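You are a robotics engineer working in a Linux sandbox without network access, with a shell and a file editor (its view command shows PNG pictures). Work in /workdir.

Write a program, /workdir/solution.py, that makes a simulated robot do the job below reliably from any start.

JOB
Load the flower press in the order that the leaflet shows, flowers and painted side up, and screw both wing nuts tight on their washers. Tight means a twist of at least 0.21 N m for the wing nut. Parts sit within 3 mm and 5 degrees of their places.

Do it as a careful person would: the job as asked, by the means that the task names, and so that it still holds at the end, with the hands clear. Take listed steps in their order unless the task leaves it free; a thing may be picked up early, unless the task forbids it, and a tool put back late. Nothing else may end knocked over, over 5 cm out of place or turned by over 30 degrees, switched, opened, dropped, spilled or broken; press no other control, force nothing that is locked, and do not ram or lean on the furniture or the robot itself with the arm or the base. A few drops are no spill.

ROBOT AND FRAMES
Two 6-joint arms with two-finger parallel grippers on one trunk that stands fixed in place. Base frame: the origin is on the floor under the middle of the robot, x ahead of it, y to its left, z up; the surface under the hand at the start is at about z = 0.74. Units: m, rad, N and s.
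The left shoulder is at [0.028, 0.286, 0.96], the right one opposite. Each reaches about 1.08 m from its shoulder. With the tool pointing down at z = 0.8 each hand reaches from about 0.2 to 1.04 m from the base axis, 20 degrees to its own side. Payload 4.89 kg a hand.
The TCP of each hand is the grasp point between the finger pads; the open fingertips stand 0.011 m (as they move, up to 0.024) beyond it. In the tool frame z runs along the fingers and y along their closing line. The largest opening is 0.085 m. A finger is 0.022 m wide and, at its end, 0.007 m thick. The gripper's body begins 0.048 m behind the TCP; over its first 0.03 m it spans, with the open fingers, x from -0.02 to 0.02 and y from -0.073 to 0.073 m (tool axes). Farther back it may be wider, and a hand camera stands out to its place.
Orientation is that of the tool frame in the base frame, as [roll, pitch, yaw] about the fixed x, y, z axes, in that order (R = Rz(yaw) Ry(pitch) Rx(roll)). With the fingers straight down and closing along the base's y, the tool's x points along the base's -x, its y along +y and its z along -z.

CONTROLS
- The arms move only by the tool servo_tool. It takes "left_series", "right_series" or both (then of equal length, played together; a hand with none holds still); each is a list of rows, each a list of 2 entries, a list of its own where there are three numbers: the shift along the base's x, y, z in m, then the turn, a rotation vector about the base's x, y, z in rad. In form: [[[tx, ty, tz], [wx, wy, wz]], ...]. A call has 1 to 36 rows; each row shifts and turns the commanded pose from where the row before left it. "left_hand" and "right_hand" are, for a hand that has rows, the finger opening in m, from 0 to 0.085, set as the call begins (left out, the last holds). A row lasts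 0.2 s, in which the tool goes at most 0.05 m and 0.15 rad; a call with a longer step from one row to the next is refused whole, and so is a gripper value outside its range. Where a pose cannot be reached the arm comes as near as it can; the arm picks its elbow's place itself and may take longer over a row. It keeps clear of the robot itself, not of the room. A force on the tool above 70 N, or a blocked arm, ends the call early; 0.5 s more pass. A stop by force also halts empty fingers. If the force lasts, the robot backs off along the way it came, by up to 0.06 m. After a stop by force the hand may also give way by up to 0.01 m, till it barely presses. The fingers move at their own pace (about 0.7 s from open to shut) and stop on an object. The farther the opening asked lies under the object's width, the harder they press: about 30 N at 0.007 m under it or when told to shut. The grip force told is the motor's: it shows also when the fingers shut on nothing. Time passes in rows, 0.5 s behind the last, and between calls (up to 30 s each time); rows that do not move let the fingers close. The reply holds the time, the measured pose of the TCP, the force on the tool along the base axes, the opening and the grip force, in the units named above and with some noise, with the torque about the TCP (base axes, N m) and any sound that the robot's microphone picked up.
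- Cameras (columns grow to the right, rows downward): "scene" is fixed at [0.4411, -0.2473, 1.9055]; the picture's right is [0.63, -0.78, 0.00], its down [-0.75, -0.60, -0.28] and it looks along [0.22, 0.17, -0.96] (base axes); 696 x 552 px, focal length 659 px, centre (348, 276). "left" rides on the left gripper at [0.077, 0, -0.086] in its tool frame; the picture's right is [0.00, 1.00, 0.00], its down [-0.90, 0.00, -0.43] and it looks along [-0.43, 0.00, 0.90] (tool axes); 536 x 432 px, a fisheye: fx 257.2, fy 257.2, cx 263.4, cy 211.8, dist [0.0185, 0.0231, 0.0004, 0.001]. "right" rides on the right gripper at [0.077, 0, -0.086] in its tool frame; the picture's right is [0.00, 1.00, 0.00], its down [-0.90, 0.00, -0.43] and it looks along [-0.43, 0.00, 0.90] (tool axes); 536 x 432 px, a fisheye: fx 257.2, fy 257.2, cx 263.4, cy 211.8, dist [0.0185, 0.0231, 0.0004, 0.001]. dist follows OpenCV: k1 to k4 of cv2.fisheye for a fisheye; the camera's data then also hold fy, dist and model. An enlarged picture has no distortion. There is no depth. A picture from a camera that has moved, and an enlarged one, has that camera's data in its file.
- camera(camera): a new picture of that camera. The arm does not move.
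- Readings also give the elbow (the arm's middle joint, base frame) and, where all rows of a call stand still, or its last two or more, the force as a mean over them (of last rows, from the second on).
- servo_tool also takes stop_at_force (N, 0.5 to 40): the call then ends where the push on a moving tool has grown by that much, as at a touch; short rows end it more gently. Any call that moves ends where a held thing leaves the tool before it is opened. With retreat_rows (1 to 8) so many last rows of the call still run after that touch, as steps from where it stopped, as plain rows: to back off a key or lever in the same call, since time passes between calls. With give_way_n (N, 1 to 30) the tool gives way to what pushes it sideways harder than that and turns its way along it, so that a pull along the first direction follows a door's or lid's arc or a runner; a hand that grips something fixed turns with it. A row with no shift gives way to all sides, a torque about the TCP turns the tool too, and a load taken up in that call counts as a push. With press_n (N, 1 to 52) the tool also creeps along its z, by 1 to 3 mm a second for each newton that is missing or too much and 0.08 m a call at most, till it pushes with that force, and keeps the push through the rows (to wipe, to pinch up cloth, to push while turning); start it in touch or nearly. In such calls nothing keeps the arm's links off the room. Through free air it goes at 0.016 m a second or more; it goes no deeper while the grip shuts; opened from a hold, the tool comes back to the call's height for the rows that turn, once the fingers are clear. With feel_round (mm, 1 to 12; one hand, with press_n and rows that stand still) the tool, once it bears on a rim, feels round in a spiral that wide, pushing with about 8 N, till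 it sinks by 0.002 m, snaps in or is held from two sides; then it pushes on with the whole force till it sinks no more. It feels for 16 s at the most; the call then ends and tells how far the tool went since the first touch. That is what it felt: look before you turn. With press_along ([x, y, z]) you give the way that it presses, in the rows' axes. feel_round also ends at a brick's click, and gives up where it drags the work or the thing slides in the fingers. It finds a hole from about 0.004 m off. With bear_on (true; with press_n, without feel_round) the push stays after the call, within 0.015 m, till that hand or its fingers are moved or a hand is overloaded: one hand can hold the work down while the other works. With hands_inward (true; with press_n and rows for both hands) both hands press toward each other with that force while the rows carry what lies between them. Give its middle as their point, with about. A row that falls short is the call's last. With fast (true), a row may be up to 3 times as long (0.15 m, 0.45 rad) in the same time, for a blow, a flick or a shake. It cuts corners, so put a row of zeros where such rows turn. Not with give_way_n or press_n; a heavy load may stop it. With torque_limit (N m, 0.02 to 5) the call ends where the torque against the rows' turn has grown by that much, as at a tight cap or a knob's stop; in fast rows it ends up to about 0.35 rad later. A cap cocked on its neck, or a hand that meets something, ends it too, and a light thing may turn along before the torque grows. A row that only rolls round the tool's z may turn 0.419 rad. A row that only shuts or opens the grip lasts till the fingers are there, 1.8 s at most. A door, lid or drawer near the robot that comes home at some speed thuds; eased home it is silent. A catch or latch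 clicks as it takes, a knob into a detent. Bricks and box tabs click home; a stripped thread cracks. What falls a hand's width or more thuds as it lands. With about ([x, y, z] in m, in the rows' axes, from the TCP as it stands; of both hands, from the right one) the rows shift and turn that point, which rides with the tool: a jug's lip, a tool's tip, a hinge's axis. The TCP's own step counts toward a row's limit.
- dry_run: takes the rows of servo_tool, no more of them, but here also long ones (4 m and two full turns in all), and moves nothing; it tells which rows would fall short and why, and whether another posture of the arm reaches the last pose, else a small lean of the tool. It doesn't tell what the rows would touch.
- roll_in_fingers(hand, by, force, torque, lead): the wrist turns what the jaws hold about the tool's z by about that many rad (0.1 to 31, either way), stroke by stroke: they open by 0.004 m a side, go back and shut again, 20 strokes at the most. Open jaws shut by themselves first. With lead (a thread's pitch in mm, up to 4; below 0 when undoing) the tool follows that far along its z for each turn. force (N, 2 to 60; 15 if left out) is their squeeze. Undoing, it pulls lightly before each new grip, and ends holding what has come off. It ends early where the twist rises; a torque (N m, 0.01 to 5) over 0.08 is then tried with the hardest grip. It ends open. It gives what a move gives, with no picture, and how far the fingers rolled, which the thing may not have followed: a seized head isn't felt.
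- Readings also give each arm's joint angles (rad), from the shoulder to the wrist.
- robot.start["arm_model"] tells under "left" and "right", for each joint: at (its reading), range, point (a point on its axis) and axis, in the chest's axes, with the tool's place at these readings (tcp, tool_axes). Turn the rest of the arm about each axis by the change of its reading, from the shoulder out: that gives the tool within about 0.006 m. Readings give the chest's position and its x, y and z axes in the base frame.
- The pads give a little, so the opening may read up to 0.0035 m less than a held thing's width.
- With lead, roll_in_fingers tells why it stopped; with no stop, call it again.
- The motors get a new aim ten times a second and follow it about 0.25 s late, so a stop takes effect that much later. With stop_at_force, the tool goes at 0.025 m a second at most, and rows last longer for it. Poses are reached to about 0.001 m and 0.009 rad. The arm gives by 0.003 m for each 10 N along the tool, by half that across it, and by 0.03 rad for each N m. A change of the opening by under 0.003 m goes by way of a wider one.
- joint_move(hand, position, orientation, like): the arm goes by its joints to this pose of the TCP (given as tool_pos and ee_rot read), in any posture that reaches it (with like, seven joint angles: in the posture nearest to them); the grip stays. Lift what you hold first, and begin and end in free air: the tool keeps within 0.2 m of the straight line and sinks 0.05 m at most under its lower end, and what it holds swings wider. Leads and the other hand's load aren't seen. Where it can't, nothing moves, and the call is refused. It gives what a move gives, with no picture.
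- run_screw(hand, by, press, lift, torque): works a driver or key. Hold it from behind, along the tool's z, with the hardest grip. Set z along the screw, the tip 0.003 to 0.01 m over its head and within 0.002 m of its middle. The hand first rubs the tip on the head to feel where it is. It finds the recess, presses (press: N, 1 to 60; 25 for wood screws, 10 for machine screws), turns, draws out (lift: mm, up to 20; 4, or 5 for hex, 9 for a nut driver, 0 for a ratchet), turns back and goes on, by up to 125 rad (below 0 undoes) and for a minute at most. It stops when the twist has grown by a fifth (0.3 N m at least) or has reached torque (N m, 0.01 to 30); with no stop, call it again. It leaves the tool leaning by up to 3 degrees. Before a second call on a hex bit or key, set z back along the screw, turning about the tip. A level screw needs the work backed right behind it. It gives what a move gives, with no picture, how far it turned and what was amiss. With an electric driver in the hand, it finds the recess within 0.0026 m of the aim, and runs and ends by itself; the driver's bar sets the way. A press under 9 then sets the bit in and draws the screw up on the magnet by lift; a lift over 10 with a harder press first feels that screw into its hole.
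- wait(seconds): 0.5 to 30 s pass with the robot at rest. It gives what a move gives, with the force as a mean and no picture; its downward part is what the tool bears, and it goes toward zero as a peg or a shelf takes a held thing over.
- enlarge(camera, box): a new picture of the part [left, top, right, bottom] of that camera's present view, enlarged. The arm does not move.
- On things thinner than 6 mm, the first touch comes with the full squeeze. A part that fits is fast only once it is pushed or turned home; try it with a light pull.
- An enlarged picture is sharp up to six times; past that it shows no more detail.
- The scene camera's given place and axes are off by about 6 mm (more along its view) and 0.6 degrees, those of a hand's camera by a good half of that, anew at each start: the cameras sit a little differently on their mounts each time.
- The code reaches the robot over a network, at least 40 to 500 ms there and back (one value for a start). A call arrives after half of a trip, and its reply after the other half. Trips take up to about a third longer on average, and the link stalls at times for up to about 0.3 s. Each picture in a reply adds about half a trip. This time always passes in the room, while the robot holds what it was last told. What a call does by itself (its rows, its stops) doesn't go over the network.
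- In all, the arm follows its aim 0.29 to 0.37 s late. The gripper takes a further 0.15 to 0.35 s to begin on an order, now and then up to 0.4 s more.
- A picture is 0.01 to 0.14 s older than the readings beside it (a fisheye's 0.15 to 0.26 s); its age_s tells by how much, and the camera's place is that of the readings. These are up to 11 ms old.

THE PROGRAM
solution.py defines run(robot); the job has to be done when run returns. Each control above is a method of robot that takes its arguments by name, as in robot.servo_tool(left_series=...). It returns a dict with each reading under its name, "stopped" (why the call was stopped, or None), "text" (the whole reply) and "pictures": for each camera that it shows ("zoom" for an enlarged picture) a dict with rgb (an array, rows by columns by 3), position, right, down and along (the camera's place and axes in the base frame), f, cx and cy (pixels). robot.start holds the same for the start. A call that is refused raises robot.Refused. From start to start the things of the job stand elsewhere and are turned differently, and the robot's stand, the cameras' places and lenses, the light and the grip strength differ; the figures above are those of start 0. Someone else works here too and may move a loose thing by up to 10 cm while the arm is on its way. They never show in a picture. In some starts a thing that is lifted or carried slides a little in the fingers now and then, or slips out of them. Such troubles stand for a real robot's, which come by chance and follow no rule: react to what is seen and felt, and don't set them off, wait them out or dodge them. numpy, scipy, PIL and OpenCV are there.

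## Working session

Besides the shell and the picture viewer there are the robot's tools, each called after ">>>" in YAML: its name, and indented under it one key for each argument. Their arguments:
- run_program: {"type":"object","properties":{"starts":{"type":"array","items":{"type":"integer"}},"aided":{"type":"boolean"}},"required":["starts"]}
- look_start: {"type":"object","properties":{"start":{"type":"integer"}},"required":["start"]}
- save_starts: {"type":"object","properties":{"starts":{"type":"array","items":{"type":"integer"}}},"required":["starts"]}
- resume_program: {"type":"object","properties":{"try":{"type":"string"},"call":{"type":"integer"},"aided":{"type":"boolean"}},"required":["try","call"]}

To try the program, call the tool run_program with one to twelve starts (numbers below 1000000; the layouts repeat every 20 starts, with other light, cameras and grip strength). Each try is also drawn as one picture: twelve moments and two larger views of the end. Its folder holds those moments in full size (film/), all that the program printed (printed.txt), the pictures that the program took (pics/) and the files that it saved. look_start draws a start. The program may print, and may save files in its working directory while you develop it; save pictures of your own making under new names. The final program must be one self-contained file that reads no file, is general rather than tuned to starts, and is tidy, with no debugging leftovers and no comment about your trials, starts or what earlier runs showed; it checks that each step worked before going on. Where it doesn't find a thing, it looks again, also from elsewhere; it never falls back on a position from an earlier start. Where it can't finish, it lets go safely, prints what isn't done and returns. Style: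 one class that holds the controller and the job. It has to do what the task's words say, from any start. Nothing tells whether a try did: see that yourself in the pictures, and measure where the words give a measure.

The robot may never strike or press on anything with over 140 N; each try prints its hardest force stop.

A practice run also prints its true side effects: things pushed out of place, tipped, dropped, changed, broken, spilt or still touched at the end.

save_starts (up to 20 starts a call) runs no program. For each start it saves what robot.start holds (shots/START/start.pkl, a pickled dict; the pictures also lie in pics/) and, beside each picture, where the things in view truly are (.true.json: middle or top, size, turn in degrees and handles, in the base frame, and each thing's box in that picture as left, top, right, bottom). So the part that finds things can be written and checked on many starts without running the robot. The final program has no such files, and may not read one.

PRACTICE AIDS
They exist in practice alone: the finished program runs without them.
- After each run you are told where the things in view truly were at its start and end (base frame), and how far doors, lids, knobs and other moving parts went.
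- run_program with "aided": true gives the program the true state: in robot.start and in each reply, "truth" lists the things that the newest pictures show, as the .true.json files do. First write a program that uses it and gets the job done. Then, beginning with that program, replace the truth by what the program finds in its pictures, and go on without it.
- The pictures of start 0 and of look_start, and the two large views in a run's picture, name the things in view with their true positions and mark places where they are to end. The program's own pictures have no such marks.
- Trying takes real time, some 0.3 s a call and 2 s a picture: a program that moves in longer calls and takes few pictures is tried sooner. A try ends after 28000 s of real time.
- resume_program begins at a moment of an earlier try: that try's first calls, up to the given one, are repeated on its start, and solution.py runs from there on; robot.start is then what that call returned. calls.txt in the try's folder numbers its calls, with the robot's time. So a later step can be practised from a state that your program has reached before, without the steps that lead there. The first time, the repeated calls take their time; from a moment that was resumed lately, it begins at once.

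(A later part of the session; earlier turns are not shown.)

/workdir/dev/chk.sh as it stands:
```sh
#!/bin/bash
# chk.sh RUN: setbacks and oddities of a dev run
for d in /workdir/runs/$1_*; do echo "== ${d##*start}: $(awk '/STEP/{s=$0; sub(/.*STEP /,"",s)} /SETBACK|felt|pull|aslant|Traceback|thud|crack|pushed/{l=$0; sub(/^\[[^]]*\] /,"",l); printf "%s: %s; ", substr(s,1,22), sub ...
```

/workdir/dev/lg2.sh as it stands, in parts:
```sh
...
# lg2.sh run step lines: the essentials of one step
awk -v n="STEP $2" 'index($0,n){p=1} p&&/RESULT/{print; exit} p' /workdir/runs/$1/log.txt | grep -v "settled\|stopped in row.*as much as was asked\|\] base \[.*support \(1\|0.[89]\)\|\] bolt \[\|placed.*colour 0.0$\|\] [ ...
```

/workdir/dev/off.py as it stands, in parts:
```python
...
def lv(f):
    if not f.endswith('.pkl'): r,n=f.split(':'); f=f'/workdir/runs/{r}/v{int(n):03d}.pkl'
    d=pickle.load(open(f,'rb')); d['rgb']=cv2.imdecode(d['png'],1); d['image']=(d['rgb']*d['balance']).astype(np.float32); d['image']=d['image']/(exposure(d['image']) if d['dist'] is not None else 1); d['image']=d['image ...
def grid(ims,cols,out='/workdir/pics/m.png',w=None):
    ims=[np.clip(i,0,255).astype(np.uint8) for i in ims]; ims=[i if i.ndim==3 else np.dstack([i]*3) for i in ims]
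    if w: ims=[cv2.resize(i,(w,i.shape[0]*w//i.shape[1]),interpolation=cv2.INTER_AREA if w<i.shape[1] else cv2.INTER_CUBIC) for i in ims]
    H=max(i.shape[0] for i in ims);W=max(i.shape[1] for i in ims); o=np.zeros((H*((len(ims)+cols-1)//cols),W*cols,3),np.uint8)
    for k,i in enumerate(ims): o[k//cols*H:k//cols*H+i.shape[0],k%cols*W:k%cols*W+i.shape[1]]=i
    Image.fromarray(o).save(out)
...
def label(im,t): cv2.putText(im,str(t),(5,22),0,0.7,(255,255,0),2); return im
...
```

>>> run_program:
  starts: [252,253,254,255,256,257,258,259,260,261,262,263]

```text
start 252: the program ran to its end; ended at 841 s after 447 calls; force stops 0; side effects: none; picture: runs/038_start252/film.png
truly, at the start (base frame, m): flower press base middle [0.749, 0.054, 0.77], turned 37.0 degrees; corrugated spacer middle [0.794, 0.249, 0.764], turned 7.0 degrees; flower blotter middle [0.784, 0.326, 0.763], turned 7.0 degrees; pink blotter middle [0.755, -0.151, 0.763], turned 13.0 degrees; corrugated spacer middle [0.772, -0.227, 0.764], turned 13.0 degrees; flower blotter middle [0.807, -0.379, 0.763], turned 13.0 degrees; pink blotter middle [0.765, 0.481, 0.763], turned 7.0 degrees; corrugated spacer middle [0.775, 0.404, 0.764], turned 7.0 degrees; press top board middle [0.79, -0.303, 0.767], turned 13.0 degrees; washer middle [0.675, 0.251, 0.762], turned -83.0 degrees; washer middle [0.644, -0.194, 0.762], turned -77.0 degrees; wing nut middle [0.581, 0.002, 0.749], turned -29.0 degrees; wing nut middle [0.612, 0.136, 0.749], turned 74.0 degrees; blotter tray middle [0.758, 0.362, 0.753], turned -83.0 degrees; spacer tray middle [0.76, -0.27, 0.753], turned -77.0 degrees
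truly, at the end (base frame, m): flower press base middle [0.749, 0.057, 0.77], turned 26.0 degrees; corrugated spacer middle [0.748, 0.056, 0.767], turned 26.0 degrees; flower blotter middle [0.749, 0.056, 0.762], turned 26.0 degrees; pink blotter middle [0.749, 0.057, 0.772], turned 26.0 degrees; corrugated spacer middle [0.748, 0.056, 0.775], turned 26.0 degrees; flower blotter middle [0.748, 0.056, 0.77], turned 26.0 degrees; pink blotter middle [0.749, 0.056, 0.764], turned 26.0 degrees; corrugated spacer middle [0.749, 0.057, 0.759], turned 26.0 degrees; press top board middle [0.748, 0.056, 0.781], turned 26.0 degrees; washer middle [0.811, 0.087, 0.786], turned -88.0 degrees; washer middle [0.686, 0.026, 0.786], turned -86.0 degrees; wing nut middle [0.686, 0.026, 0.796], turned -67.0 degrees; wing nut middle [0.812, 0.087, 0.796], turned 28.0 degrees; blotter tray middle [0.758, 0.362, 0.753], turned -83.0 degrees; spacer tray middle [0.76, -0.27, 0.753], turned -77.0 degrees
The press is loaded and both wing nuts are tight.

start 253: the program ran to its end; ended at 943 s after 490 calls; force stops 0; side effects: none; picture: runs/038_start253/film.png
truly, at the start (base frame, m): flower press base middle [0.572, -0.062, 0.77], turned 31.0 degrees; corrugated spacer middle [0.713, 0.094, 0.764], turned -2.0 degrees; flower blotter middle [0.716, 0.172, 0.763], turned -2.0 degrees; pink blotter middle [0.676, -0.259, 0.763], turned 8.0 degrees; corrugated spacer middle [0.687, -0.337, 0.764], turned 8.0 degrees; flower blotter middle [0.71, -0.491, 0.763], turned 8.0 degrees; pink blotter middle [0.722, 0.328, 0.763], turned -2.0 degrees; corrugated spacer middle [0.719, 0.25, 0.764], turned -2.0 degrees; press top board middle [0.699, -0.414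, 0.767], turned 8.0 degrees; washer middle [0.596, 0.115, 0.762], turned -92.0 degrees; washer middle [0.562, -0.293, 0.762], turned -82.0 degrees; wing nut middle [0.661, 0.471, 0.749], turned -152.0 degrees; wing nut middle [0.714, -0.064, 0.749], turned 52.0 degrees; blotter tray middle [0.696, 0.211, 0.753], turned -92.0 degrees; spacer tray middle [0.671, -0.378, 0.753], turned -82.0 degrees
truly, at the end (base frame, m): flower press base middle [0.574, -0.063, 0.77], turned 30.0 degrees; corrugated spacer middle [0.575, -0.063, 0.759], turned 30.0 degrees; flower blotter middle [0.574, -0.064, 0.762], turned 30.0 degrees; pink blotter middle [0.574, -0.063, 0.772], turned 30.0 degrees; corrugated spacer middle [0.575, -0.063, 0.775], turned 30.0 degrees; flower blotter middle [0.574, -0.063, 0.77], turned 30.0 degrees; pink blotter middle [0.574, -0.064, 0.764], turned 30.0 degrees; corrugated spacer middle [0.574, -0.063, 0.767], turned 30.0 degrees; press top board middle [0.574, -0.063, 0.781], turned 30.0 degrees; washer middle [0.514, -0.098, 0.786], turned -91.0 degrees; washer middle [0.635, -0.029, 0.786], turned -59.0 degrees; wing nut middle [0.513, -0.098, 0.796], turned 147.0 degrees; wing nut middle [0.635, -0.029, 0.796], turned -11.0 degrees; spacer tray middle [0.671, -0.378, 0.753], turned -82.0 degrees; blotter tray middle [0.696, 0.211, 0.753], turned -92.0 degrees
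The press is loaded and both wing nuts are tight.

start 254: the program ran to its end; ended at 826 s after 427 calls; force stops 0; side effects: none; picture: runs/038_start254/film.png
truly, at the start (base frame, m): flower press base middle [0.635, -0.116, 0.77], turned -11.0 degrees; corrugated spacer middle [0.705, 0.112, 0.764], turned 19.0 degrees; flower blotter middle [0.68, 0.185, 0.763], turned 19.0 degrees; pink blotter middle [0.713, -0.318, 0.763], turned -7.0 degrees; corrugated spacer middle [0.703, -0.396, 0.764], turned -7.0 degrees; flower blotter middle [0.685, -0.551, 0.763], turned -7.0 degrees; pink blotter middle [0.63, 0.333, 0.763], turned 19.0 degrees; corrugated spacer middle [0.655, 0.259, 0.764], turned 19.0 degrees; press top board middle [0.694, -0.473, 0.767], turned -7.0 degrees; washer middle [0.588, 0.09, 0.762], turned -71.0 degrees; washer middle [0.593, -0.321, 0.762], turned -97.0 degrees; wing nut middle [0.489, -0.09, 0.749], turned 40.0 degrees; wing nut middle [0.573, -0.211, 0.749], turned 41.0 degrees; blotter tray middle [0.647, 0.215, 0.753], turned -71.0 degrees; spacer tray middle [0.677, -0.432, 0.753], turned -97.0 degrees
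truly, at the end (base frame, m): flower press base middle [0.634, -0.123, 0.77], turned -24.0 degrees; corrugated spacer middle [0.634, -0.122, 0.767], turned -23.0 degrees; flower blotter middle [0.634, -0.124, 0.762], turned -24.0 degrees; pink blotter middle [0.634, -0.123, 0.772], turned -24.0 degrees; corrugated spacer middle [0.634, -0.123, 0.775], turned -24.0 degrees; flower blotter middle [0.635, -0.123, 0.77], turned -23.0 degrees; pink blotter middle [0.634, -0.123, 0.764], turned -24.0 degrees; corrugated spacer middle [0.635, -0.123, 0.759], turned -24.0 degrees; press top board middle [0.634, -0.123, 0.781], turned -24.0 degrees; washer middle [0.571, -0.094, 0.786], turned -78.0 degrees; washer middle [0.698, -0.152, 0.786], turned -119.0 degrees; wing nut middle [0.57, -0.094, 0.796], turned -3.0 degrees; wing nut middle [0.698, -0.151, 0.796], turned -4.0 degrees; spacer tray middle [0.677, -0.432, 0.753], turned -97.0 degrees; blotter tray middle [0.647, 0.215, 0.753], turned -71.0 degrees
The press is loaded and both wing nuts are tight.

start 255: the program ran to its end; ended at 1021 s after 438 calls; force stops 0; side effects: none; picture: runs/038_start255/film.png
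truly, at the start (base frame, m): flower press base middle [0.755, -0.013, 0.77], turned -177.0 degrees; corrugated spacer middle [0.734, 0.15, 0.764], turned 3.0 degrees; flower blotter middle [0.73, 0.228, 0.763], turned 3.0 degrees; pink blotter middle [0.713, -0.192, 0.763], turned -1.0 degrees; corrugated spacer middle [0.712, -0.27, 0.764], turned -1.0 degrees; flower blotter middle [0.709, -0.426, 0.763], turned -1.0 degrees; pink blotter middle [0.722, 0.384, 0.763], turned 3.0 degrees; corrugated spacer middle [0.726, 0.306, 0.764], turned 3.0 degrees; press top board middle [0.71, -0.348, 0.767], turned -1.0 degrees; washer middle [0.616, 0.161, 0.762], turned -87.0 degrees; washer middle [0.595, -0.207, 0.762], turned -91.0 degrees; wing nut middle [0.542, -0.034, 0.749], turned 112.0 degrees; wing nut middle [0.774, -0.556, 0.749], turned 87.0 degrees; spacer tray middle [0.689, -0.308, 0.753], turned -91.0 degrees; blotter tray middle [0.706, 0.266, 0.753], turned -87.0 degrees
truly, at the end (base frame, m): flower press base middle [0.757, -0.02, 0.77], turned 176.0 degrees; corrugated spacer middle [0.756, -0.02, 0.767], turned -4.0 degrees; flower blotter middle [0.757, -0.02, 0.762], turned -4.0 degrees; pink blotter middle [0.757, -0.02, 0.772], turned -3.0 degrees; corrugated spacer middle [0.757, -0.019, 0.775], turned -4.0 degrees; flower blotter middle [0.756, -0.02, 0.77], turned -4.0 degrees; pink blotter middle [0.757, -0.02, 0.764], turned -4.0 degrees; corrugated spacer middle [0.757, -0.02, 0.759], turned -4.0 degrees; press top board middle [0.756, -0.02, 0.781], turned -4.0 degrees; washer middle [0.687, -0.015, 0.786], turned -90.0 degrees; washer middle [0.827, -0.024, 0.786], turned -100.0 degrees; wing nut middle [0.687, -0.015, 0.796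], turned 66.0 degrees; wing nut middle [0.827, -0.024, 0.796], turned 97.0 degrees; spacer tray middle [0.689, -0.308, 0.753], turned -91.0 degrees; blotter tray middle [0.706, 0.266, 0.753], turned -87.0 degrees
The press is loaded and both wing nuts are tight.

start 256: the program ran to its end; ended at 1381 s after 796 calls; force stops 0; side effects: none; picture: runs/038_start256/film.png
truly, at the start (base frame, m): flower press base middle [0.688, -0.11, 0.77], turned -78.0 degrees; corrugated spacer middle [0.749, 0.108, 0.764], turned 8.0 degrees; flower blotter middle [0.739, 0.186, 0.763], turned 8.0 degrees; pink blotter middle [0.749, -0.274, 0.763], turned 1.0 degrees; corrugated spacer middle [0.751, -0.352, 0.764], turned 1.0 degrees; flower blotter middle [0.753, -0.508, 0.763], turned 1.0 degrees; pink blotter middle [0.719, 0.34, 0.763], turned 8.0 degrees; corrugated spacer middle [0.729, 0.263, 0.764], turned 8.0 degrees; press top board middle [0.752, -0.43, 0.767], turned 1.0 degrees; washer middle [0.63, 0.11, 0.762], turned -82.0 degrees; washer middle [0.631, -0.293, 0.762], turned -89.0 degrees; wing nut middle [0.52, 0.08, 0.749], turned 140.0 degrees; wing nut middle [0.756, -0.619, 0.749], turned -36.0 degrees; blotter tray middle [0.712, 0.221, 0.753], turned -82.0 degrees; spacer tray middle [0.729, -0.391, 0.753], turned -89.0 degrees
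truly, at the end (base frame, m): flower press base middle [0.69, -0.113, 0.77], turned -78.0 degrees; corrugated spacer middle [0.69, -0.113, 0.767], turned -78.0 degrees; flower blotter middle [0.69, -0.113, 0.762], turned -78.0 degrees; pink blotter middle [0.691, -0.113, 0.772], turned -78.0 degrees; corrugated spacer middle [0.69, -0.113, 0.775], turned -78.0 degrees; flower blotter middle [0.691, -0.113, 0.77], turned -78.0 degrees; pink blotter middle [0.689, -0.113, 0.764], turned -78.0 degrees; corrugated spacer middle [0.69, -0.114, 0.759], turned -78.0 degrees; press top board middle [0.691, -0.112, 0.781], turned -78.0 degrees; washer middle [0.676, -0.045, 0.786], turned -75.0 degrees; washer middle [0.705, -0.181, 0.786], turned -88.0 degrees; wing nut middle [0.704, -0.181, 0.796], turned 57.0 degrees; wing nut middle [0.676, -0.044, 0.796], turned -23.0 degrees; spacer tray middle [0.729, -0.391, 0.753], turned -89.0 degrees; blotter tray middle [0.712, 0.221, 0.753], turned -82.0 degrees
The press is loaded and both wing nuts are tight.

start 257: the program ran to its end; ended at 941 s after 432 calls; force stops 0; side effects: none; picture: runs/038_start257/film.png
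truly, at the start (base frame, m): flower press base middle [0.676, 0.022, 0.77], turned 150.0 degrees; corrugated spacer middle [0.683, 0.202, 0.764], turned -5.0 degrees; flower blotter middle [0.689, 0.28, 0.763], turned -5.0 degrees; pink blotter middle [0.7, -0.16, 0.763], turned -5.0 degrees; corrugated spacer middle [0.693, -0.238, 0.764], turned -5.0 degrees; flower blotter middle [0.681, -0.394, 0.763], turned -5.0 degrees; pink blotter middle [0.703, 0.435, 0.763], turned -5.0 degrees; corrugated spacer middle [0.696, 0.358, 0.764], turned -5.0 degrees; press top board middle [0.687, -0.316, 0.767], turned -5.0 degrees; washer middle [0.566, 0.229, 0.762], turned -95.0 degrees; washer middle [0.581, -0.168, 0.762], turned -95.0 degrees; wing nut middle [0.485, 0.388, 0.749], turned 23.0 degrees; wing nut middle [0.494, -0.268, 0.749], turned 17.0 degrees; blotter tray middle [0.671, 0.321, 0.753], turned -95.0 degrees; spacer tray middle [0.668, -0.275, 0.753], turned -95.0 degrees
truly, at the end (base frame, m): flower press base middle [0.678, 0.021, 0.77], turned 149.0 degrees; corrugated spacer middle [0.678, 0.022, 0.767], turned -31.0 degrees; flower blotter middle [0.679, 0.021, 0.762], turned -31.0 degrees; pink blotter middle [0.678, 0.022, 0.772], turned -31.0 degrees; corrugated spacer middle [0.678, 0.021, 0.775], turned -31.0 degrees; flower blotter middle [0.679, 0.021, 0.77], turned -31.0 degrees; pink blotter middle [0.679, 0.021, 0.764], turned -31.0 degrees; corrugated spacer middle [0.677, 0.022, 0.759], turned -31.0 degrees; press top board middle [0.678, 0.021, 0.781], turned -31.0 degrees; washer middle [0.617, 0.057, 0.786], turned -100.0 degrees; washer middle [0.738, -0.014, 0.786], turned -103.0 degrees; wing nut middle [0.618, 0.057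, 0.796], turned -14.0 degrees; wing nut middle [0.738, -0.015, 0.796], turned -8.0 degrees; blotter tray middle [0.671, 0.321, 0.753], turned -95.0 degrees; spacer tray middle [0.668, -0.275, 0.753], turned -95.0 degrees
The press is loaded and both wing nuts are tight.

start 258: the program ran to its end; ended at 887 s after 492 calls; force stops 0; side effects: none; picture: runs/038_start258/film.png
truly, at the start (base frame, m): flower press base middle [0.57, 0.017, 0.77], turned -94.0 degrees; corrugated spacer middle [0.57, 0.203, 0.764], turned 4.0 degrees; flower blotter middle [0.565, 0.281, 0.763], turned 4.0 degrees; pink blotter middle [0.566, -0.164, 0.763], turned 1.0 degrees; corrugated spacer middle [0.567, -0.242, 0.764], turned 1.0 degrees; flower blotter middle [0.569, -0.398, 0.763], turned 1.0 degrees; pink blotter middle [0.554, 0.436, 0.763], turned 4.0 degrees; corrugated spacer middle [0.56, 0.359, 0.764], turned 4.0 degrees; press top board middle [0.568, -0.32, 0.767], turned 1.0 degrees; washer middle [0.451, 0.212, 0.762], turned -86.0 degrees; washer middle [0.448, -0.182, 0.762], turned -89.0 degrees; wing nut middle [0.386, -0.005, 0.749], turned -130.0 degrees; wing nut middle [0.46, -0.055, 0.749], turned -170.0 degrees; blotter tray middle [0.54, 0.318, 0.753], turned -86.0 degrees; flower press leaflet middle [0.865, -0.081, 0.873], turned -87.0 degrees; spacer tray middle [0.545, -0.281, 0.753], turned -89.0 degrees
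truly, at the end (base frame, m): flower press base middle [0.57, 0.015, 0.77], turned -94.0 degrees; corrugated spacer middle [0.57, 0.014, 0.767], turned 85.0 degrees; flower blotter middle [0.57, 0.015, 0.762], turned 86.0 degrees; pink blotter middle [0.57, 0.015, 0.772], turned 86.0 degrees; corrugated spacer middle [0.571, 0.015, 0.775], turned 86.0 degrees; flower blotter middle [0.571, 0.015, 0.77], turned 85.0 degrees; pink blotter middle [0.57, 0.014, 0.764], turned 85.0 degrees; corrugated spacer middle [0.569, 0.015, 0.759], turned 86.0 degrees; press top board middle [0.571, 0.014, 0.781], turned 86.0 degrees; washer middle [0.565, -0.055, 0.786], turned -62.0 degrees; washer middle [0.576, 0.085, 0.786], turned -89.0 degrees; wing nut middle [0.565, -0.055, 0.796], turned 176.0 degrees; wing nut middle [0.575, 0.084, 0.796], turned 158.0 degrees; blotter tray middle [0.54, 0.318, 0.753], turned -86.0 degrees; spacer tray middle [0.545, -0.281, 0.753], turned -89.0 degrees
The press is loaded and both wing nuts are tight.

start 259: the program ran to its end; ended at 966 s after 482 calls; force stops 0; side effects: none; picture: runs/038_start259/film.png
truly, at the start (base frame, m): flower press base middle [0.68, 0.012, 0.77], turned 148.0 degrees; corrugated spacer middle [0.744, 0.171, 0.764], turned -3.0 degrees; flower blotter middle [0.747, 0.249, 0.763], turned -3.0 degrees; pink blotter middle [0.717, -0.145, 0.763], turned -1.0 degrees; corrugated spacer middle [0.715, -0.223, 0.764], turned -1.0 degrees; flower blotter middle [0.712, -0.379, 0.763], turned -1.0 degrees; pink blotter middle [0.754, 0.405, 0.763], turned -3.0 degrees; corrugated spacer middle [0.751, 0.327, 0.764], turned -3.0 degrees; press top board middle [0.714,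 -0.301, 0.767], turned -1.0 degrees; washer middle [0.627, 0.193, 0.762], turned -93.0 degrees; washer middle [0.599, -0.159, 0.762], turned -91.0 degrees; wing nut middle [0.542, 0.347, 0.749], turned -105.0 degrees; wing nut middle [0.534, -0.12, 0.749], turned 161.0 degrees; spacer tray middle [0.692, -0.261, 0.753], turned -91.0 degrees; blotter tray middle [0.727, 0.289, 0.753], turned -93.0 degrees
truly, at the end (base frame, m): flower press base middle [0.683, 0.02, 0.77], turned 129.0 degrees; corrugated spacer middle [0.683, 0.02, 0.767], turned -51.0 degrees; flower blotter middle [0.684, 0.02, 0.762], turned -51.0 degrees; pink blotter middle [0.683, 0.02, 0.772], turned -51.0 degrees; corrugated spacer middle [0.683, 0.019, 0.775], turned -51.0 degrees; flower blotter middle [0.683, 0.02, 0.77], turned -51.0 degrees; pink blotter middle [0.683, 0.02, 0.764], turned -51.0 degrees; corrugated spacer middle [0.683, 0.019, 0.759], turned -51.0 degrees; press top board middle [0.683, 0.02, 0.781], turned -51.0 degrees; washer middle [0.639, 0.074, 0.786], turned -116.0 degrees; washer middle [0.727, -0.035, 0.786], turned -112.0 degrees; wing nut middle [0.639, 0.074, 0.796], turned -164.0 degrees; wing nut middle [0.727, -0.035, 0.796], turned 107.0 degrees; spacer tray middle [0.692, -0.261, 0.753], turned -91.0 degrees; blotter tray middle [0.727, 0.289, 0.753], turned -93.0 degrees
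The press is loaded and both wing nuts are tight.

start 260: the program ran to its end; ended at 918 s after 488 calls; force stops 0; side effects: none; picture: runs/038_start260/film.png
truly, at the start (base frame, m): flower press base middle [0.777, -0.057, 0.77], turned 37.0 degrees; corrugated spacer middle [0.726, 0.104, 0.764], turned -3.0 degrees; flower blotter middle [0.73, 0.182, 0.763], turned -3.0 degrees; pink blotter middle [0.719, -0.217, 0.763], turned -2.0 degrees; corrugated spacer middle [0.716, -0.295, 0.764], turned -2.0 degrees; flower blotter middle [0.709, -0.451, 0.763], turned -2.0 degrees; pink blotter middle [0.739, 0.338, 0.763], turned -3.0 degrees; corrugated spacer middle [0.735, 0.26, 0.764], turned -3.0 degrees; press top board middle [0.713, -0.373, 0.767], turned -2.0 degrees; washer middle [0.609, 0.128, 0.762], turned -93.0 degrees; washer middle [0.6, -0.229, 0.762], turned -92.0 degrees; wing nut middle [0.741, 0.455, 0.749], turned -106.0 degrees; wing nut middle [0.768, -0.568, 0.749], turned -155.0 degrees; spacer tray middle [0.692, -0.333, 0.753], turned -92.0 degrees; blotter tray middle [0.711, 0.222, 0.753], turned -93.0 degrees; star ornament middle [0.663, -0.3, 0.55], turned -90.0 degrees
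truly, at the end (base frame, m): flower press base middle [0.78, -0.057, 0.77], turned 35.0 degrees; corrugated spacer middle [0.781, -0.058, 0.759], turned 35.0 degrees; flower blotter middle [0.781, -0.058, 0.762], turned 35.0 degrees; pink blotter middle [0.78, -0.058, 0.772], turned 35.0 degrees; corrugated spacer middle [0.78, -0.057, 0.775], turned 35.0 degrees; flower blotter middle [0.78, -0.058, 0.77], turned 35.0 degrees; pink blotter middle [0.781, -0.058, 0.764], turned 35.0 degrees; corrugated spacer middle [0.781, -0.058, 0.767], turned 35.0 degrees; press top board middle [0.78, -0.058, 0.781], turned 35.0 degrees; washer middle [0.723, -0.098, 0.786], turned -96.0 degrees; washer middle [0.837, -0.018, 0.786], turned -96.0 degrees; wing nut middle [0.722, -0.098, 0.796], turned -169.0 degrees; wing nut middle [0.837, -0.017, 0.796], turned -172.0 degrees; spacer tray middle [0.692, -0.333, 0.753], turned -92.0 degrees; blotter tray middle [0.711, 0.222, 0.753], turned -93.0 degrees
The press is loaded and both wing nuts are tight.

start 261: the program ran to its end; ended at 885 s after 484 calls; force stops 0; side effects: none; picture: runs/038_start261/film.png
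truly, at the start (base frame, m): flower press base middle [0.622, -0.094, 0.77], turned 161.0 degrees; corrugated spacer middle [0.655, 0.136, 0.764], turned 20.0 degrees; flower blotter middle [0.628, 0.21, 0.763], turned 20.0 degrees; pink blotter middle [0.661, -0.268, 0.763], turned -15.0 degrees; corrugated spacer middle [0.641, -0.343, 0.764], turned -15.0 degrees; flower blotter middle [0.601, -0.494, 0.763], turned -15.0 degrees; pink blotter middle [0.575, 0.356, 0.763], turned 20.0 degrees; corrugated spacer middle [0.601, 0.283, 0.764], turned 20.0 degrees; press top board middle [0.621, -0.419, 0.766], turned -15.0 degrees; washer middle [0.538, 0.112, 0.762], turned -70.0 degrees; washer middle [0.543, -0.254, 0.762], turned -105.0 degrees; wing nut middle [0.484, 0.238, 0.757], turned 89.0 degrees; wing nut middle [0.481, -0.444, 0.757], turned 147.0 degrees; blotter tray middle [0.594, 0.239, 0.753], turned -70.0 degrees; spacer tray middle [0.61, -0.375, 0.753], turned -105.0 degrees; flower press leaflet middle [0.909, -0.164, 0.873], turned -84.0 degrees
truly, at the end (base frame, m): flower press base middle [0.622, -0.093, 0.77], turned 161.0 degrees; corrugated spacer middle [0.622, -0.093, 0.767], turned -19.0 degrees; flower blotter middle [0.622, -0.093, 0.762], turned -19.0 degrees; pink blotter middle [0.622, -0.093, 0.772], turned -19.0 degrees; corrugated spacer middle [0.622, -0.093, 0.775], turned -19.0 degrees; flower blotter middle [0.622, -0.093, 0.77], turned -19.0 degrees; pink blotter middle [0.623, -0.092, 0.764], turned -19.0 degrees; corrugated spacer middle [0.622, -0.093, 0.759], turned -19.0 degrees; press top board middle [0.622, -0.092, 0.781], turned -20.0 degrees; washer middle [0.557, -0.07, 0.786], turned -72.0 degrees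; washer middle [0.688, -0.116, 0.786], turned -112.0 degrees; wing nut middle [0.556, -0.07, 0.796], turned 50.0 degrees; wing nut middle [0.688, -0.116, 0.796], turned 118.0 degrees; spacer tray middle [0.61, -0.375, 0.753], turned -105.0 degrees; blotter tray middle [0.594, 0.239, 0.753], turned -70.0 degrees
The press is loaded and both wing nuts are tight.

start 262: the program ran to its end; ended at 949 s after 487 calls; force stops 0; side effects: none; picture: runs/038_start262/film.png
truly, at the start (base frame, m): flower press base middle [0.606, -0.1, 0.77], turned -168.0 degrees; corrugated spacer middle [0.654, 0.082, 0.764], turned -8.0 degrees; flower blotter middle [0.665, 0.159, 0.763], turned -8.0 degrees; pink blotter middle [0.674, -0.305, 0.763], turned -1.0 degrees; corrugated spacer middle [0.673, -0.383, 0.764], turned -1.0 degrees; flower blotter middle [0.671, -0.539, 0.763], turned -1.0 degrees; pink blotter middle [0.687, 0.313, 0.763], turned -8.0 degrees; corrugated spacer middle [0.676, 0.236, 0.764], turned -8.0 degrees; press top board middle [0.672, -0.461, 0.767], turned -1.0 degrees; washer middle [0.54, 0.115, 0.762], turned -98.0 degrees; washer middle [0.556, -0.32, 0.762], turned -91.0 degrees; wing nut middle [0.456, -0.016, 0.749], turned -22.0 degrees; wing nut middle [0.739, -0.221, 0.749], turned -142.0 degrees; blotter tray middle [0.649, 0.201, 0.753], turned -98.0 degrees; spacer tray middle [0.651, -0.422, 0.753], turned -91.0 degrees
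truly, at the end (base frame, m): flower press base middle [0.608, -0.101, 0.77], turned -169.0 degrees; corrugated spacer middle [0.608, -0.1, 0.767], turned 11.0 degrees; flower blotter middle [0.608, -0.1, 0.762], turned 12.0 degrees; pink blotter middle [0.608, -0.101, 0.772], turned 12.0 degrees; corrugated spacer middle [0.609, -0.101, 0.775], turned 12.0 degrees; flower blotter middle [0.608, -0.101, 0.77], turned 11.0 degrees; pink blotter middle [0.608, -0.101, 0.764], turned 12.0 degrees; corrugated spacer middle [0.608, -0.101, 0.759], turned 11.0 degrees; press top board middle [0.608, -0.101, 0.781], turned 12.0 degrees; washer middle [0.54, -0.115, 0.786], turned -107.0 degrees; washer middle [0.677, -0.087, 0.786], turned -93.0 degrees; wing nut middle [0.677, -0.087, 0.796], turned -49.0 degrees; wing nut middle [0.54, -0.115, 0.796], turned -174.0 degrees; spacer tray middle [0.651, -0.422, 0.753], turned -91.0 degrees; blotter tray middle [0.649, 0.201, 0.753], turned -98.0 degrees
The press is loaded and both wing nuts are tight.

start 263: the program ran to its end; ended at 930 s after 478 calls; force stops 0; side effects: none; picture: runs/038_start263/film.png
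truly, at the start (base frame, m): flower press base middle [0.71, -0.023, 0.77], turned 156.0 degrees; corrugated spacer middle [0.672, 0.15, 0.764], turned 7.0 degrees; flower blotter middle [0.662, 0.228, 0.763], turned 7.0 degrees; pink blotter middle [0.71, -0.253, 0.763], turned -19.0 degrees; corrugated spacer middle [0.685, -0.326, 0.764], turned -19.0 degrees; flower blotter middle [0.635, -0.474, 0.763], turned -19.0 degrees; pink blotter middle [0.643, 0.382, 0.763], turned 7.0 degrees; corrugated spacer middle [0.653, 0.305, 0.764], turned 7.0 degrees; press top board middle [0.66, -0.4, 0.767], turned -19.0 degrees; washer middle [0.553, 0.153, 0.762], turned -83.0 degrees; washer middle [0.593, -0.231, 0.762], turned -109.0 degrees; wing nut middle [0.543, -0.093, 0.749], turned -100.0 degrees; wing nut middle [0.515, 0.05, 0.749], turned -170.0 degrees; blotter tray middle [0.636, 0.264, 0.753], turned -83.0 degrees; spacer tray middle [0.652, -0.356, 0.753], turned -109.0 degrees
truly, at the end (base frame, m): flower press base middle [0.703, -0.023, 0.77], turned 151.0 degrees; corrugated spacer middle [0.702, -0.023, 0.767], turned -29.0 degrees; flower blotter middle [0.703, -0.023, 0.762], turned -29.0 degrees; pink blotter middle [0.702, -0.023, 0.772], turned -29.0 degrees; corrugated spacer middle [0.702, -0.023, 0.775], turned -29.0 degrees; flower blotter middle [0.702, -0.023, 0.77], turned -29.0 degrees; pink blotter middle [0.703, -0.023, 0.764], turned -29.0 degrees; corrugated spacer middle [0.702, -0.022, 0.759], turned -30.0 degrees; press top board middle [0.702, -0.023, 0.781], turned -29.0 degrees; washer middle [0.642, 0.011, 0.786], turned -80.0 degrees; washer middle [0.763, -0.057, 0.786], turned -119.0 degrees; wing nut middle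 [0.641, 0.011, 0.796], turned -156.0 degrees; wing nut middle [0.764, -0.057, 0.796], turned 149.0 degrees; spacer tray middle [0.652, -0.356, 0.753], turned -109.0 degrees; blotter tray middle [0.636, 0.264, 0.753], turned -83.0 degrees
The press is loaded and both wing nuts are tight.
```

```bash
cd /workdir; cmp dev/main.py dev/main_v14.py && echo same; dev/chk.sh 038
```

```text
same
== 252: setting on wing nut 1: SETBACK the part has slipped out of the fingers; 
== 253: 
== 254: washer 1: felt: short -0.0013 [0.5 0.1] [-0.7, 0.6, 0.9]; 
== 255: 
== 256: setting on wing nut 1: SETBACK the part is not in its place; setting on wing nut 2: SETBACK the fingers cannot get round the wing nu; setting on wing nut 2: SETBACK the fingers cannot get round the wing nu; setting on wing nut 2: SETBACK the fingers cannot get round the wing nu; setting on wing nut 2: SETBACK the fingers cannot get round the wing nu; setting on wing nut 2: SETBACK the fingers cannot get round the win
== 257: 
== 258: 
== 259: layer 5 (flower blotte: SETBACK the press base has moved; washer 1: felt: short -0.0001 [-0.2 -0.2] [0.5, -0.3, 0.2]; 
== 260: setting on wing nut 2: SETBACK the part has slipped out of the fingers; 
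== 261: washer 2: felt: short -0.0009 [1.3 1.1] [0.2, 0.6, 0.2]; 
== 262: setting on wing nut 1: SETBACK the part has slipped out of the fingers; 
== 263: washer 1: felt: short -0.0027 [-0.1 -0.8] [0.5, 0.9, 1.6]; setting on wing nut 2: felt: short 0.0001 [-1.7  6.3] [-1.5, 3.0, 2.6]; setting on wing nut 2: pull -0.2 [-0.3, -0.5, -3.0] True; 
```

```bash
cd /workdir; for s in 259 254 252; do echo == $s; awk '/STEP washer 1/{p=1} p' runs/038_start$s/log.txt | grep "STEP\|\] base \[\|stroke True\|felt\|pressed" | sed 's/^\[[0-9]* //; s/ v[0-9]*\]//; s/support.*//; s/0.756 *\]/]/' | awk '/base/{ if ($NF==last || (($NF-last)^2<0.00005)) next; last=$NF } {print}' | cut -c1-125; done
```

```text
== 259
417s STEP washer 1
430s base [0.68   0.0147 ] -0.5493 
458s pressed: short 0.0068 [-0.4 -0.1] [3.1, -0.2, 2.6]
461s felt: short -0.0001 [-0.2 -0.2] [0.5, -0.3, 0.2]
469s STEP washer 2
516s base [0.6794 0.0158 ] -0.5608 
516s STEP setting on wing nut 1
558s pressed: short 0.0023 [-0.   0.3] [2.4, -1.3, 0.0]
564s base [0.6791 0.0159 ] -0.5535 
564s STEP setting on wing nut 2
606s pressed: short 0.0001 [ 0.2 -1. ] [-1.8, 1.5, 4.9]
611s STEP tightening wing nut 2
718s stroke True 0.0007 [0.6191, 0.0522, 0.8196] 1.63 -1.65 0.0058 [-4.8, 0.3, 23.5] [0.03, 0.11, 0.04]
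739s stroke True 0.0003 [0.6196, 0.0518, 0.8192] 1.63 -1.65 0.0057 [-5.2, 0.6, 21.5] [0.0, 0.13, 0.09]
757s stroke True 0.0006 [0.619, 0.0521, 0.8195] 1.62 0.48 0.0081 [0.3, 0.8, 2.1] [0.02, 0.04, 0.18]
766s stroke True 0.0002 [0.6192, 0.0528, 0.8191] 0.72 0.55 0.0056 [-0.1, 0.1, 2.2] [0.01, 0.03, -0.04]
768s STEP tightening wing nut 1
878s stroke True 0.001 [0.7388, -0.0216, 0.8199] 1.63 -1.65 0.0056 [-3.8, -1.3, 22.9] [-0.05, 0.05, 0.01]
898s stroke True 0.0005 [0.739, -0.0222, 0.8194] 1.62 -1.65 0.0056 [-5.8, 0.8, 22.2] [-0.02, 0.13, 0.06]
917s stroke True 0.0005 [0.74, -0.0228, 0.8194] 1.62 -1.13 0.0091 [0.4, -0.1, 0.1] [-0.03, 0.03, 0.18]
932s stroke True 0.0005 [0.7385, -0.0222, 0.8194] -0.84 -1.28 0.0075 [-0.9, -1.9, 0.4] [-0.03, 0.03, 0.32]
934s STEP checking wing nut 2
940s base [0.6803 0.0208 ] -0.6506 
940s base [0.6882 0.0256 0.7562] -0.767 
957s stroke True 0.0006 [0.6393, 0.0742, 0.8195] 0.44 0.14 0.0074 [2.1, 1.0, -0.3] [0.01, -0.06, 0.36]
== 254
300s STEP washer 1
310s base [ 0.6342 -0.1175  ] -0.1787 
332s pressed: short 0.0075 [ 1.1 -1.1] [-0.3, -1.3, 3.4]
337s felt: short -0.0013 [0.5 0.1] [-0.7, 0.6, 0.9]
344s STEP washer 2
360s base [ 0.6344 -0.1162  ] -0.1876 
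387s STEP setting on wing nut 1
400s base [ 0.6343 -0.1177  ] -0.1803 
431s STEP setting on wing nut 2
470s pressed: short 0.0007 [-0.5 -0.3] [-1.4, 0.0, 3.5]
476s STEP tightening wing nut 2
576s stroke True 0.0011 [0.5657, -0.1043, 0.82] 1.61 -1.65 0.0057 [-7.2, 0.2, 22.3] [0.0, 0.17, 0.04]
594s stroke True 0.0002 [0.5656, -0.1043, 0.8191] 1.63 -1.65 0.0055 [-3.7, -1.1, 21.0] [0.0, 0.1, 0.08]
612s stroke True 0.0005 [0.5649, -0.1043, 0.8194] 1.62 0.01 0.0082 [0.4, -0.4, 3.2] [0.01, -0.06, 0.13]
624s stroke True 0.0006 [0.5666, -0.1041, 0.8195] 0.25 -0.07 0.0091 [1.7, 0.9, 2.1] [0.06, -0.19, 0.4]
626s STEP tightening wing nut 1
631s base [ 0.6346 -0.1196  ] -0.2037 
631s base [ 0.6321 -0.128   0.7561] -0.3183 
726s stroke True 0.0014 [0.6985, -0.1502, 0.8203] 1.61 -1.65 0.0053 [-3.7, -1.1, 19.7] [0.03, 0.1, 0.02]
745s stroke True 0.0009 [0.6987, -0.1499, 0.8198] 1.61 -1.65 0.0053 [-6.0, -1.7, 20.9] [-0.04, 0.15, 0.02]
764s stroke True 0.0003 [0.6991, -0.15, 0.8192] 1.6 -1.64 0.0058 [-6.1, -1.9, 22.7] [-0.05, 0.17, 0.05]
782s stroke True 0.0004 [0.699, -0.1495, 0.8193] 1.63 -0.15 0.0082 [-0.2, 0.4, 1.4] [0.04, -0.05, 0.17]
796s stroke True 0.0004 [0.6996, -0.1497, 0.8193] 0.09 -0.22 0.0092 [0.0, 0.1, 2.2] [-0.02, 0.07, 0.21]
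798s STEP checking wing nut 2
802s base [ 0.6342 -0.1219  ] -0.4067 
818s stroke True 0.0004 [0.5717, -0.0945, 0.8193] -0.03 -0.32 0.0089 [-0.6, 0.5, 0.8] [0.01, 0.0, 0.21]
== 252
298s STEP washer 1
312s base [0.7489 0.0538 ] 0.6524 
342s STEP washer 2
382s STEP setting on wing nut 1
454s pressed: short 0.0001 [1.1 0.1] [-1.3, 0.9, 6.2]
461s STEP setting on wing nut 2
491s pressed: short 0.0005 [-0.3 -0.3] [-0.9, 0.4, 4.2]
496s STEP tightening wing nut 2
590s stroke True 0.0011 [0.6936, 0.0097, 0.82] 1.61 -1.64 0.0059 [-2.8, 0.2, 22.0] [0.04, 0.13, 0.0]
609s stroke True 0.0005 [0.6936, 0.0096, 0.8194] 1.63 -1.64 0.0055 [-2.6, -0.2, 22.0] [-0.01, 0.13, 0.02]
628s stroke True 0.0006 [0.694, 0.0091, 0.8195] 1.62 -1.04 0.0085 [-1.0, -0.4, 1.8] [-0.02, -0.01, 0.16]
641s stroke True 0.0004 [0.6943, 0.0096, 0.8193] -0.78 -1.08 0.0077 [-1.4, 1.4, 2.3] [0.0, 0.02, 0.15]
643s STEP tightening wing nut 1
646s base [0.752  0.0496 ] 0.5942 
744s stroke True 0.001 [0.8101, 0.0881, 0.8199] 1.62 -1.65 0.0056 [-3.7, 0.7, 19.5] [0.04, 0.12, 0.03]
763s stroke True 0.0007 [0.81, 0.0881, 0.8196] 1.62 -1.65 0.0054 [-4.6, 2.3, 21.0] [0.02, 0.09, 0.05]
781s stroke True 0.0004 [0.8097, 0.0875, 0.8193] 1.61 -1.65 0.0053 [-3.9, -0.5, 21.8] [0.04, 0.12, 0.07]
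799s stroke True 0.0004 [0.8102, 0.088, 0.8193] 1.6 0.42 0.0077 [-0.8, 0.5, 3.3] [0.05, -0.03, 0.15]
812s stroke True 0.0004 [0.8108, 0.0871, 0.8193] 0.63 0.32 0.0073 [-0.4, -1.8, -0.1] [-0.06, 0.03, 0.34]
814s STEP checking wing nut 2
818s base [0.7522 0.0488 ] 0.5766 
818s base [0.7483 0.057  0.7559] 0.4548 
833s stroke True 0.0003 [0.6854, 0.0265, 0.8192] -1.0 -1.31 0.0056 [-0.3, -0.6, 2.6] [0.0, 0.02, 0.09]
```

```bash
cd /workdir; f(){ awk -v n="STEP $2" 'index($0,n){p=1;print;next} p&&/STEP/{exit} p' runs/$1/log.txt | grep -v "settled\|as much as was asked\|\] base \[.*support \(1\|0.[89]\)\|\] bolt \[\|\] [a-z ]* \[(\[\|out of reach, app" | sed 's/the commanded pose is now the.*\[/[/; s/stopped: stopped in row//; s/ [0-9]*s v/ v/; s/the part has slipped out of the fingers/slip/; s/^\[[0-9]* /[/' | cut -c1-110 | head -$3; }; f 038_start256 "setting on wing nut 1" 22; f 038_start256 "setting on wing nut 2" 200 | awk 'NR<22 || NR>58' | head -50; echo; f 038_start252 "setting on wing nut 1" 9; f 038_start260 "setting on wing nut 2" 9;  f 038_start262 "setting on wing nut 1" 9; f 038_start259 "layer 5" 9
```

```text
[v85] STEP setting on wing nut 1
[v89] small wing nut [ 0.7566 -0.6194  0.748 ] -0.627 support 0.92
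[v93] small wing nut [ 0.7568 -0.6196  0.7479] -0.626 support 0.94
[v93] take depth -0.0014 along 0 lean 0.45 of -0.0028
[v93] grip 0.0027 24.8 [-0.2, 0.3, 4.2] [ 1.05  0.   26.89]
[v95] small wing nut [ 0.6829 -0.0812  0.7931] 0.142 support 0.95
[v95] take depth -0.0007 along 0 lean 0.0 of -0.0005
[v95] grip 0.0027 25.3 [-0.4, -0.7, 0.0] [ 0.25  0.   24.77]
[v97] held [ 0.23 -0.   30.47] [-0. -2.  6.] support 0.53
[v97] board [0.3 1.5 0.2] support 0.98
[v97] in: short 0.0021
[v99] small wing nut [ 0.7054 -0.1793  0.8002] -0.649 support 0.24
[v99] SETBACK the part is not in its place
[v101] small wing nut [ 0.7064 -0.1814  0.7997] -0.595 support 0.31
[v104] small wing nut [ 0.6896 -0.1108  0.7965] -1.601 support 0.29
[v107] small wing nut [0.5207 0.0799 0.7482] -0.696 support 0.96
[v108] base [ 0.6897 -0.1096  0.756 ] -1.361 support 0.67 3
[v111] small wing nut [0.5206 0.0798 0.7479] -0.697 support 0.92
[v111] take depth -0.0005 along 0 lean 0.0 of -0.0005
[v111] grip 0.0026 24.5 [0.4, 0.0, -0.3] [-0.64  0.   24.66]
[v113] small wing nut [ 0.6836 -0.0803  0.793 ] -1.484 support 0.94
[v117] small wing nut [ 0.6831 -0.0812  0.7931] -1.482 support 0.92
[v121] STEP setting on wing nut 2
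[v124] small wing nut [ 0.7298 -0.2208  0.7486] 0.05 support 0.92
[v128] small wing nut [ 0.7298 -0.2209  0.7482] 0.05 support 0.95
[v128] take depth -0.0077 along 0 lean 0.0 of -0.0005
[v128] take depth -0.0077 along -0.009 lean 0.0 of -0.0005
[v128] take depth -0.0067 along 0.009 lean 0.0 of -0.0005
[v128] SETBACK the fingers cannot get round the wing nut
[v130] small wing nut [ 0.673  -0.0436  0.7798] -1.1 support 0.28
[v133] small wing nut [ 0.7298 -0.2208  0.7484] 0.05 support 0.92
[v137] small wing nut [ 0.7297 -0.2209  0.7483] 0.05 support 0.95
[v137] take depth -0.0052 along 0 lean 0.0 of -0.0005
[v137] take depth -0.0065 along -0.009 lean 0.0 of -0.0005
[v137] take depth -0.0065 along 0.009 lean 0.0 of -0.0005
[v137] SETBACK the fingers cannot get round the wing nut
[v139] small wing nut [ 0.6754 -0.0426  0.7844] -1.179 support 0.29
[v142] small wing nut [ 0.7297 -0.2207  0.7483] 0.049 support 0.94
[v146] small wing nut [ 0.7302 -0.2206  0.7481] 0.044 support 0.92
[v146] take depth -0.0076 along 0 lean 0.0 of -0.0005
[v146] take depth -0.0074 along -0.009 lean 0.0 of -0.0005
[v146] take depth -0.0069 along 0.009 lean 0.0 of -0.0005
[v146] SETBACK the fingers cannot get round the wing nut
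[v200] small wing nut [ 0.7297 -0.2208  0.7483] 0.049 support 0.92
[v200] take depth -0.0068 along 0 lean 0.0 of -0.0005
[v200] take depth -0.0072 along -0.009 lean 0.0 of -0.0005
[v200] take depth -0.0066 along 0.009 lean 0.0 of -0.0005
[v200] SETBACK the fingers cannot get round the wing nut
[v202] small wing nut [ 0.6754 -0.0424  0.7872] -1.077 support 0.29
[v205] small wing nut [ 0.73   -0.2211  0.7482] 0.049 support 0.98
[v209] small wing nut [ 0.7299 -0.2207  0.7484] 0.051 support 0.98
[v209] take depth -0.0057 along 0 lean 0.0 of -0.0005
[v209] take depth -0.0069 along -0.009 lean 0.0 of -0.0005
[v209] take depth -0.0018 along 0.009 lean 0.0 of -0.0005
[v209] grip 0.0027 24.1 [-0.4, -0.3, -0.2] [ 8.53  0.   26.14]
[v211] held [ 8.53  0.   25.64] [-0. -4.  1.] support 0.72
[v211] board [ 0.7  0.9 -0.6] support 0.85
[v211] in: short 0.008
[v211] pressed: short 0.0011 [0. 1.] [-2.5, -0.9, 6.5]
[v213] small wing nut [ 0.6765 -0.0425  0.8007] 0.065 support 0.95

[v84] STEP setting on wing nut 1
[v87] small wing nut [0.6121 0.1364 0.7485] 1.29 support 0.92
[v91] small wing nut [0.612  0.1362 0.748 ] 1.289 support 0.92
[v91] take depth -0.0002 along 0 lean 0.0 of -0.0005
[v91] grip 0.0029 17.6 [0.0, -0.3, -0.5] [-0.76  0.   24.26]
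[v91]  11 (left hand): the held thing left the tool; [0.7342, 0.1106, 0.8439]
[v91] SETBACK slip
[v93] small wing nut [0.8049 0.0955 0.8275] 0.742 support 0.49
[v96] small wing nut [0.6132 0.1366 0.7482] 1.294 support 0.94
[v95] STEP setting on wing nut 2
[v96] wing nut []
[v99] small wing nut [0.7411 0.4548 0.7481] 1.297 support 0.9
[v103] small wing nut [0.7412 0.4551 0.748 ] 1.298 support 0.92
[v103] take depth -0.0001 along 0 lean 0.0 of -0.0005
[v103] grip 0.0028 24.0 [0.1, -0.4, 0.2] [-0.83  0.   24.55]
[v103]  11 (left hand): the held thing left the tool; [0.7364, 0.3103, 0.8423]
[v103] SETBACK slip
[v105] small wing nut [ 0.7192 -0.0956  0.8184] -0.942 support 0.29
[v90] STEP setting on wing nut 1
[v93] small wing nut [ 0.4563 -0.017   0.7491] -0.381 support 1.0
[v97] small wing nut [ 0.4564 -0.0168  0.7485] -0.383 support 0.99
[v97] take depth -0.0004 along 0 lean 0.0 of -0.0005
[v97] grip 0.0001 22.4 [-0.4, 0.1, -0.6] [-0.16  0.   24.67]
[v97] SETBACK slip
[v99] small wing nut [ 0.6749 -0.0868  0.792 ] 0.339 support 0.22
[v102] small wing nut [ 0.5106 -0.0325  0.7485] -0.365 support 0.99
[v106] small wing nut [ 0.5109 -0.0325  0.7482] -0.366 support 0.98
[v42] STEP layer 5 (flower blotter)
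[v43] flower blotter []
[v45] sheet [ 0.7122 -0.379   0.7645] -0.017 tilt [-0.001  0.011] support 0.97 colour 0.8
[v45] take depth 0.0095 along 0 lean 0.11 of 0.0095
[v45] grip 0.0537 16.6 [-1.0, 0.1, 5.2] [-0.22  0.    7.37]
[v46] held [-0.26 -0.1   7.9 ] [-138.    5.   -1.] support 0.85
[v47] held [-0.27 -0.21  7.62] [-139.    7.   -1.] support 0.88
[v47] in: short 0.0078
[v48] held [-0.36  0.09  7.82] [-133.    8.   -1.] support 0.87
```

```bash
cd /workdir; ls runs/031_start228 | grep -v "^v[0-9]\|^ck_"; grep -rhi "side effect" runs/031_start228/*.txt runs/027_start21[01]/*.txt | cut -c1-300 | head; awk '/STEP layer 5/{p=1} /STEP layer 6/{exit} p' runs/038_start259/log.txt | sed 's/^\[[0-9]* //' | grep -v "as much as" | cut -c1-130 | sed -n 6,40p; awk '/STEP setting on wing nut 1/{p=1} /SETBACK/{if(p)exit} p' runs/038_start256/log.txt | sed 's/^\[[0-9]* //' | cut -c1-150 | tail -9
cat > dev/t49.py <<'E'
from off import *
ims=[]
for r in ('038_start256:97','038_start256:99','038_start256:127','038_start256:128'):
    v=lv(r); im=np.clip(v['image'],0,255).astype(np.uint8)
    ims.append(label(im,r[4:])); print([(t['name'],t['centre'],t['tilt']) for t in v['truth'] or [] if 'nut' in t['name']])
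grid(ims,4,w=440)
E
cd dev; python3 t49.py
```

```text
calls.txt
film
film.png
log.txt
pics
printed.txt
solution.py
234s v45] settled 1 [ 0.1  0.7  0.1 -1.5 -3.  -1.7]
236s v45] take depth 0.0095 along 0 lean 0.11 of 0.0095
237s v45] grip 0.0537 16.6 [-1.0, 0.1, 5.2] [-0.22  0.    7.37]
242s v46] held [-0.26 -0.1   7.9 ] [-138.    5.   -1.] support 0.85
242s v46] base [0.6807 0.0141 0.756 ] -0.5424 support 1.0 1
245s v46] settled 2 [ 0.   0.1 -0.5  3.8  3.5 -2.3]
246s v47] held [-0.27 -0.21  7.62] [-139.    7.   -1.] support 0.88
246s v47] in: short 0.0078
249s v48] held [-0.36  0.09  7.82] [-133.    8.   -1.] support 0.87
249s v48] base [0.6808 0.0141 0.756 ] -0.5424 support 1.0 1
252s v48] settled 2 [-0.1 -0.8  0.9 -1.  -4.  -2.8]
254s v49] held [-0.03 -0.24  7.43] [-161.  -62.    0.] support 0.82
254s v49] in: short 0.007
257s v50] held [-0.42 -0.39  7.63] [-162.  -63.    0.] support 0.88
257s v50] base [0.6808 0.0141 0.756 ] -0.5424 support 0.0 1
257s v50] SETBACK the press base has moved
263s v50] settled 1 [ 0.6 -0.5 -0.2 -4.   0.1 -0. ]
273s v51] base [0.6803 0.0146 0.756 ] -0.5488 support 1.0 3
273s v51] placed [-0.8  0.3 -1.6 -2.2 -9.1  0.5] support 0.81 colour 0.0 0.0
278s v52] flower blotter [([0.712, -0.378, 0.764], 0.0, 0.74), ([0.534, -0.226, 0.764], -1.57, 0.59), ([0.59, -0.076, 0.764], 0.0,
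281s v53] flower blotter [([0.712, -0.378, 0.764], 0.0, 0.78)]
281s v53] sheet [ 0.7113 -0.3783  0.7642] -0.012 tilt [-0.001  0.01 ] support 0.96 colour 0.8
288s v53] settled 1 [ 0.3 -0.6  0.2 -0.4  0.   5.7]
290s v53] take depth 0.0092 along 0 lean 0.11 of 0.0095
292s v53] grip 0.0541 16.2 [-0.2, -0.5, 2.9] [1.67 0.   7.24]
296s v54] held [ 1.57 -0.24  7.64] [-135.   -1.    9.] support 0.91
296s v54] base [0.6804 0.0141 0.756 ] -0.5482 support 0.95 1
300s v54] settled 3 [ 0.1 -0.2  0.4 -1.6 -3.3  0.4]
302s v55] held [ 1.74 -0.21  7.77] [-130.    0.   10.] support 0.9
302s v55] in: short 0.0017
304s v55] down [0.6819, 0.0153, 0.7928] [-0.3, -0.1, 0.3]
310s v56] base [0.68   0.0147 0.756 ] -0.548 support 0.92 3
310s v56] placed [-0.3  0.4  1.   0.9 -3.3  5.5] support 0.86 colour 0.89 0.74
459s v95] take depth -0.0007 along 0 lean 0.0 of -0.0005
460s v95] grip 0.0027 25.3 [-0.4, -0.7, 0.0] [ 0.25  0.   24.77]
463s v97] held [ 0.23 -0.   30.47] [-0. -2.  6.] support 0.53
463s v97] board [0.3 1.5 0.2] support 0.98
464s v97] settled 1 [ 0.1  0.2 -0.3 -0.7  1.9 -3.6]
467s v97] stopped: stopped in row 4 (right hand): the force on the tool changed by as much as was asked; the  [0.7059, -0.1786, 0.8336]
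467s v97] in: short 0.0021
472s v98] base [ 0.6897 -0.1108  0.756 ] -1.3528 support 1.0 3
472s v99] small wing nut [ 0.7054 -0.1793  0.8002] -0.649 support 0.24
[]
[]
[]
[]
```

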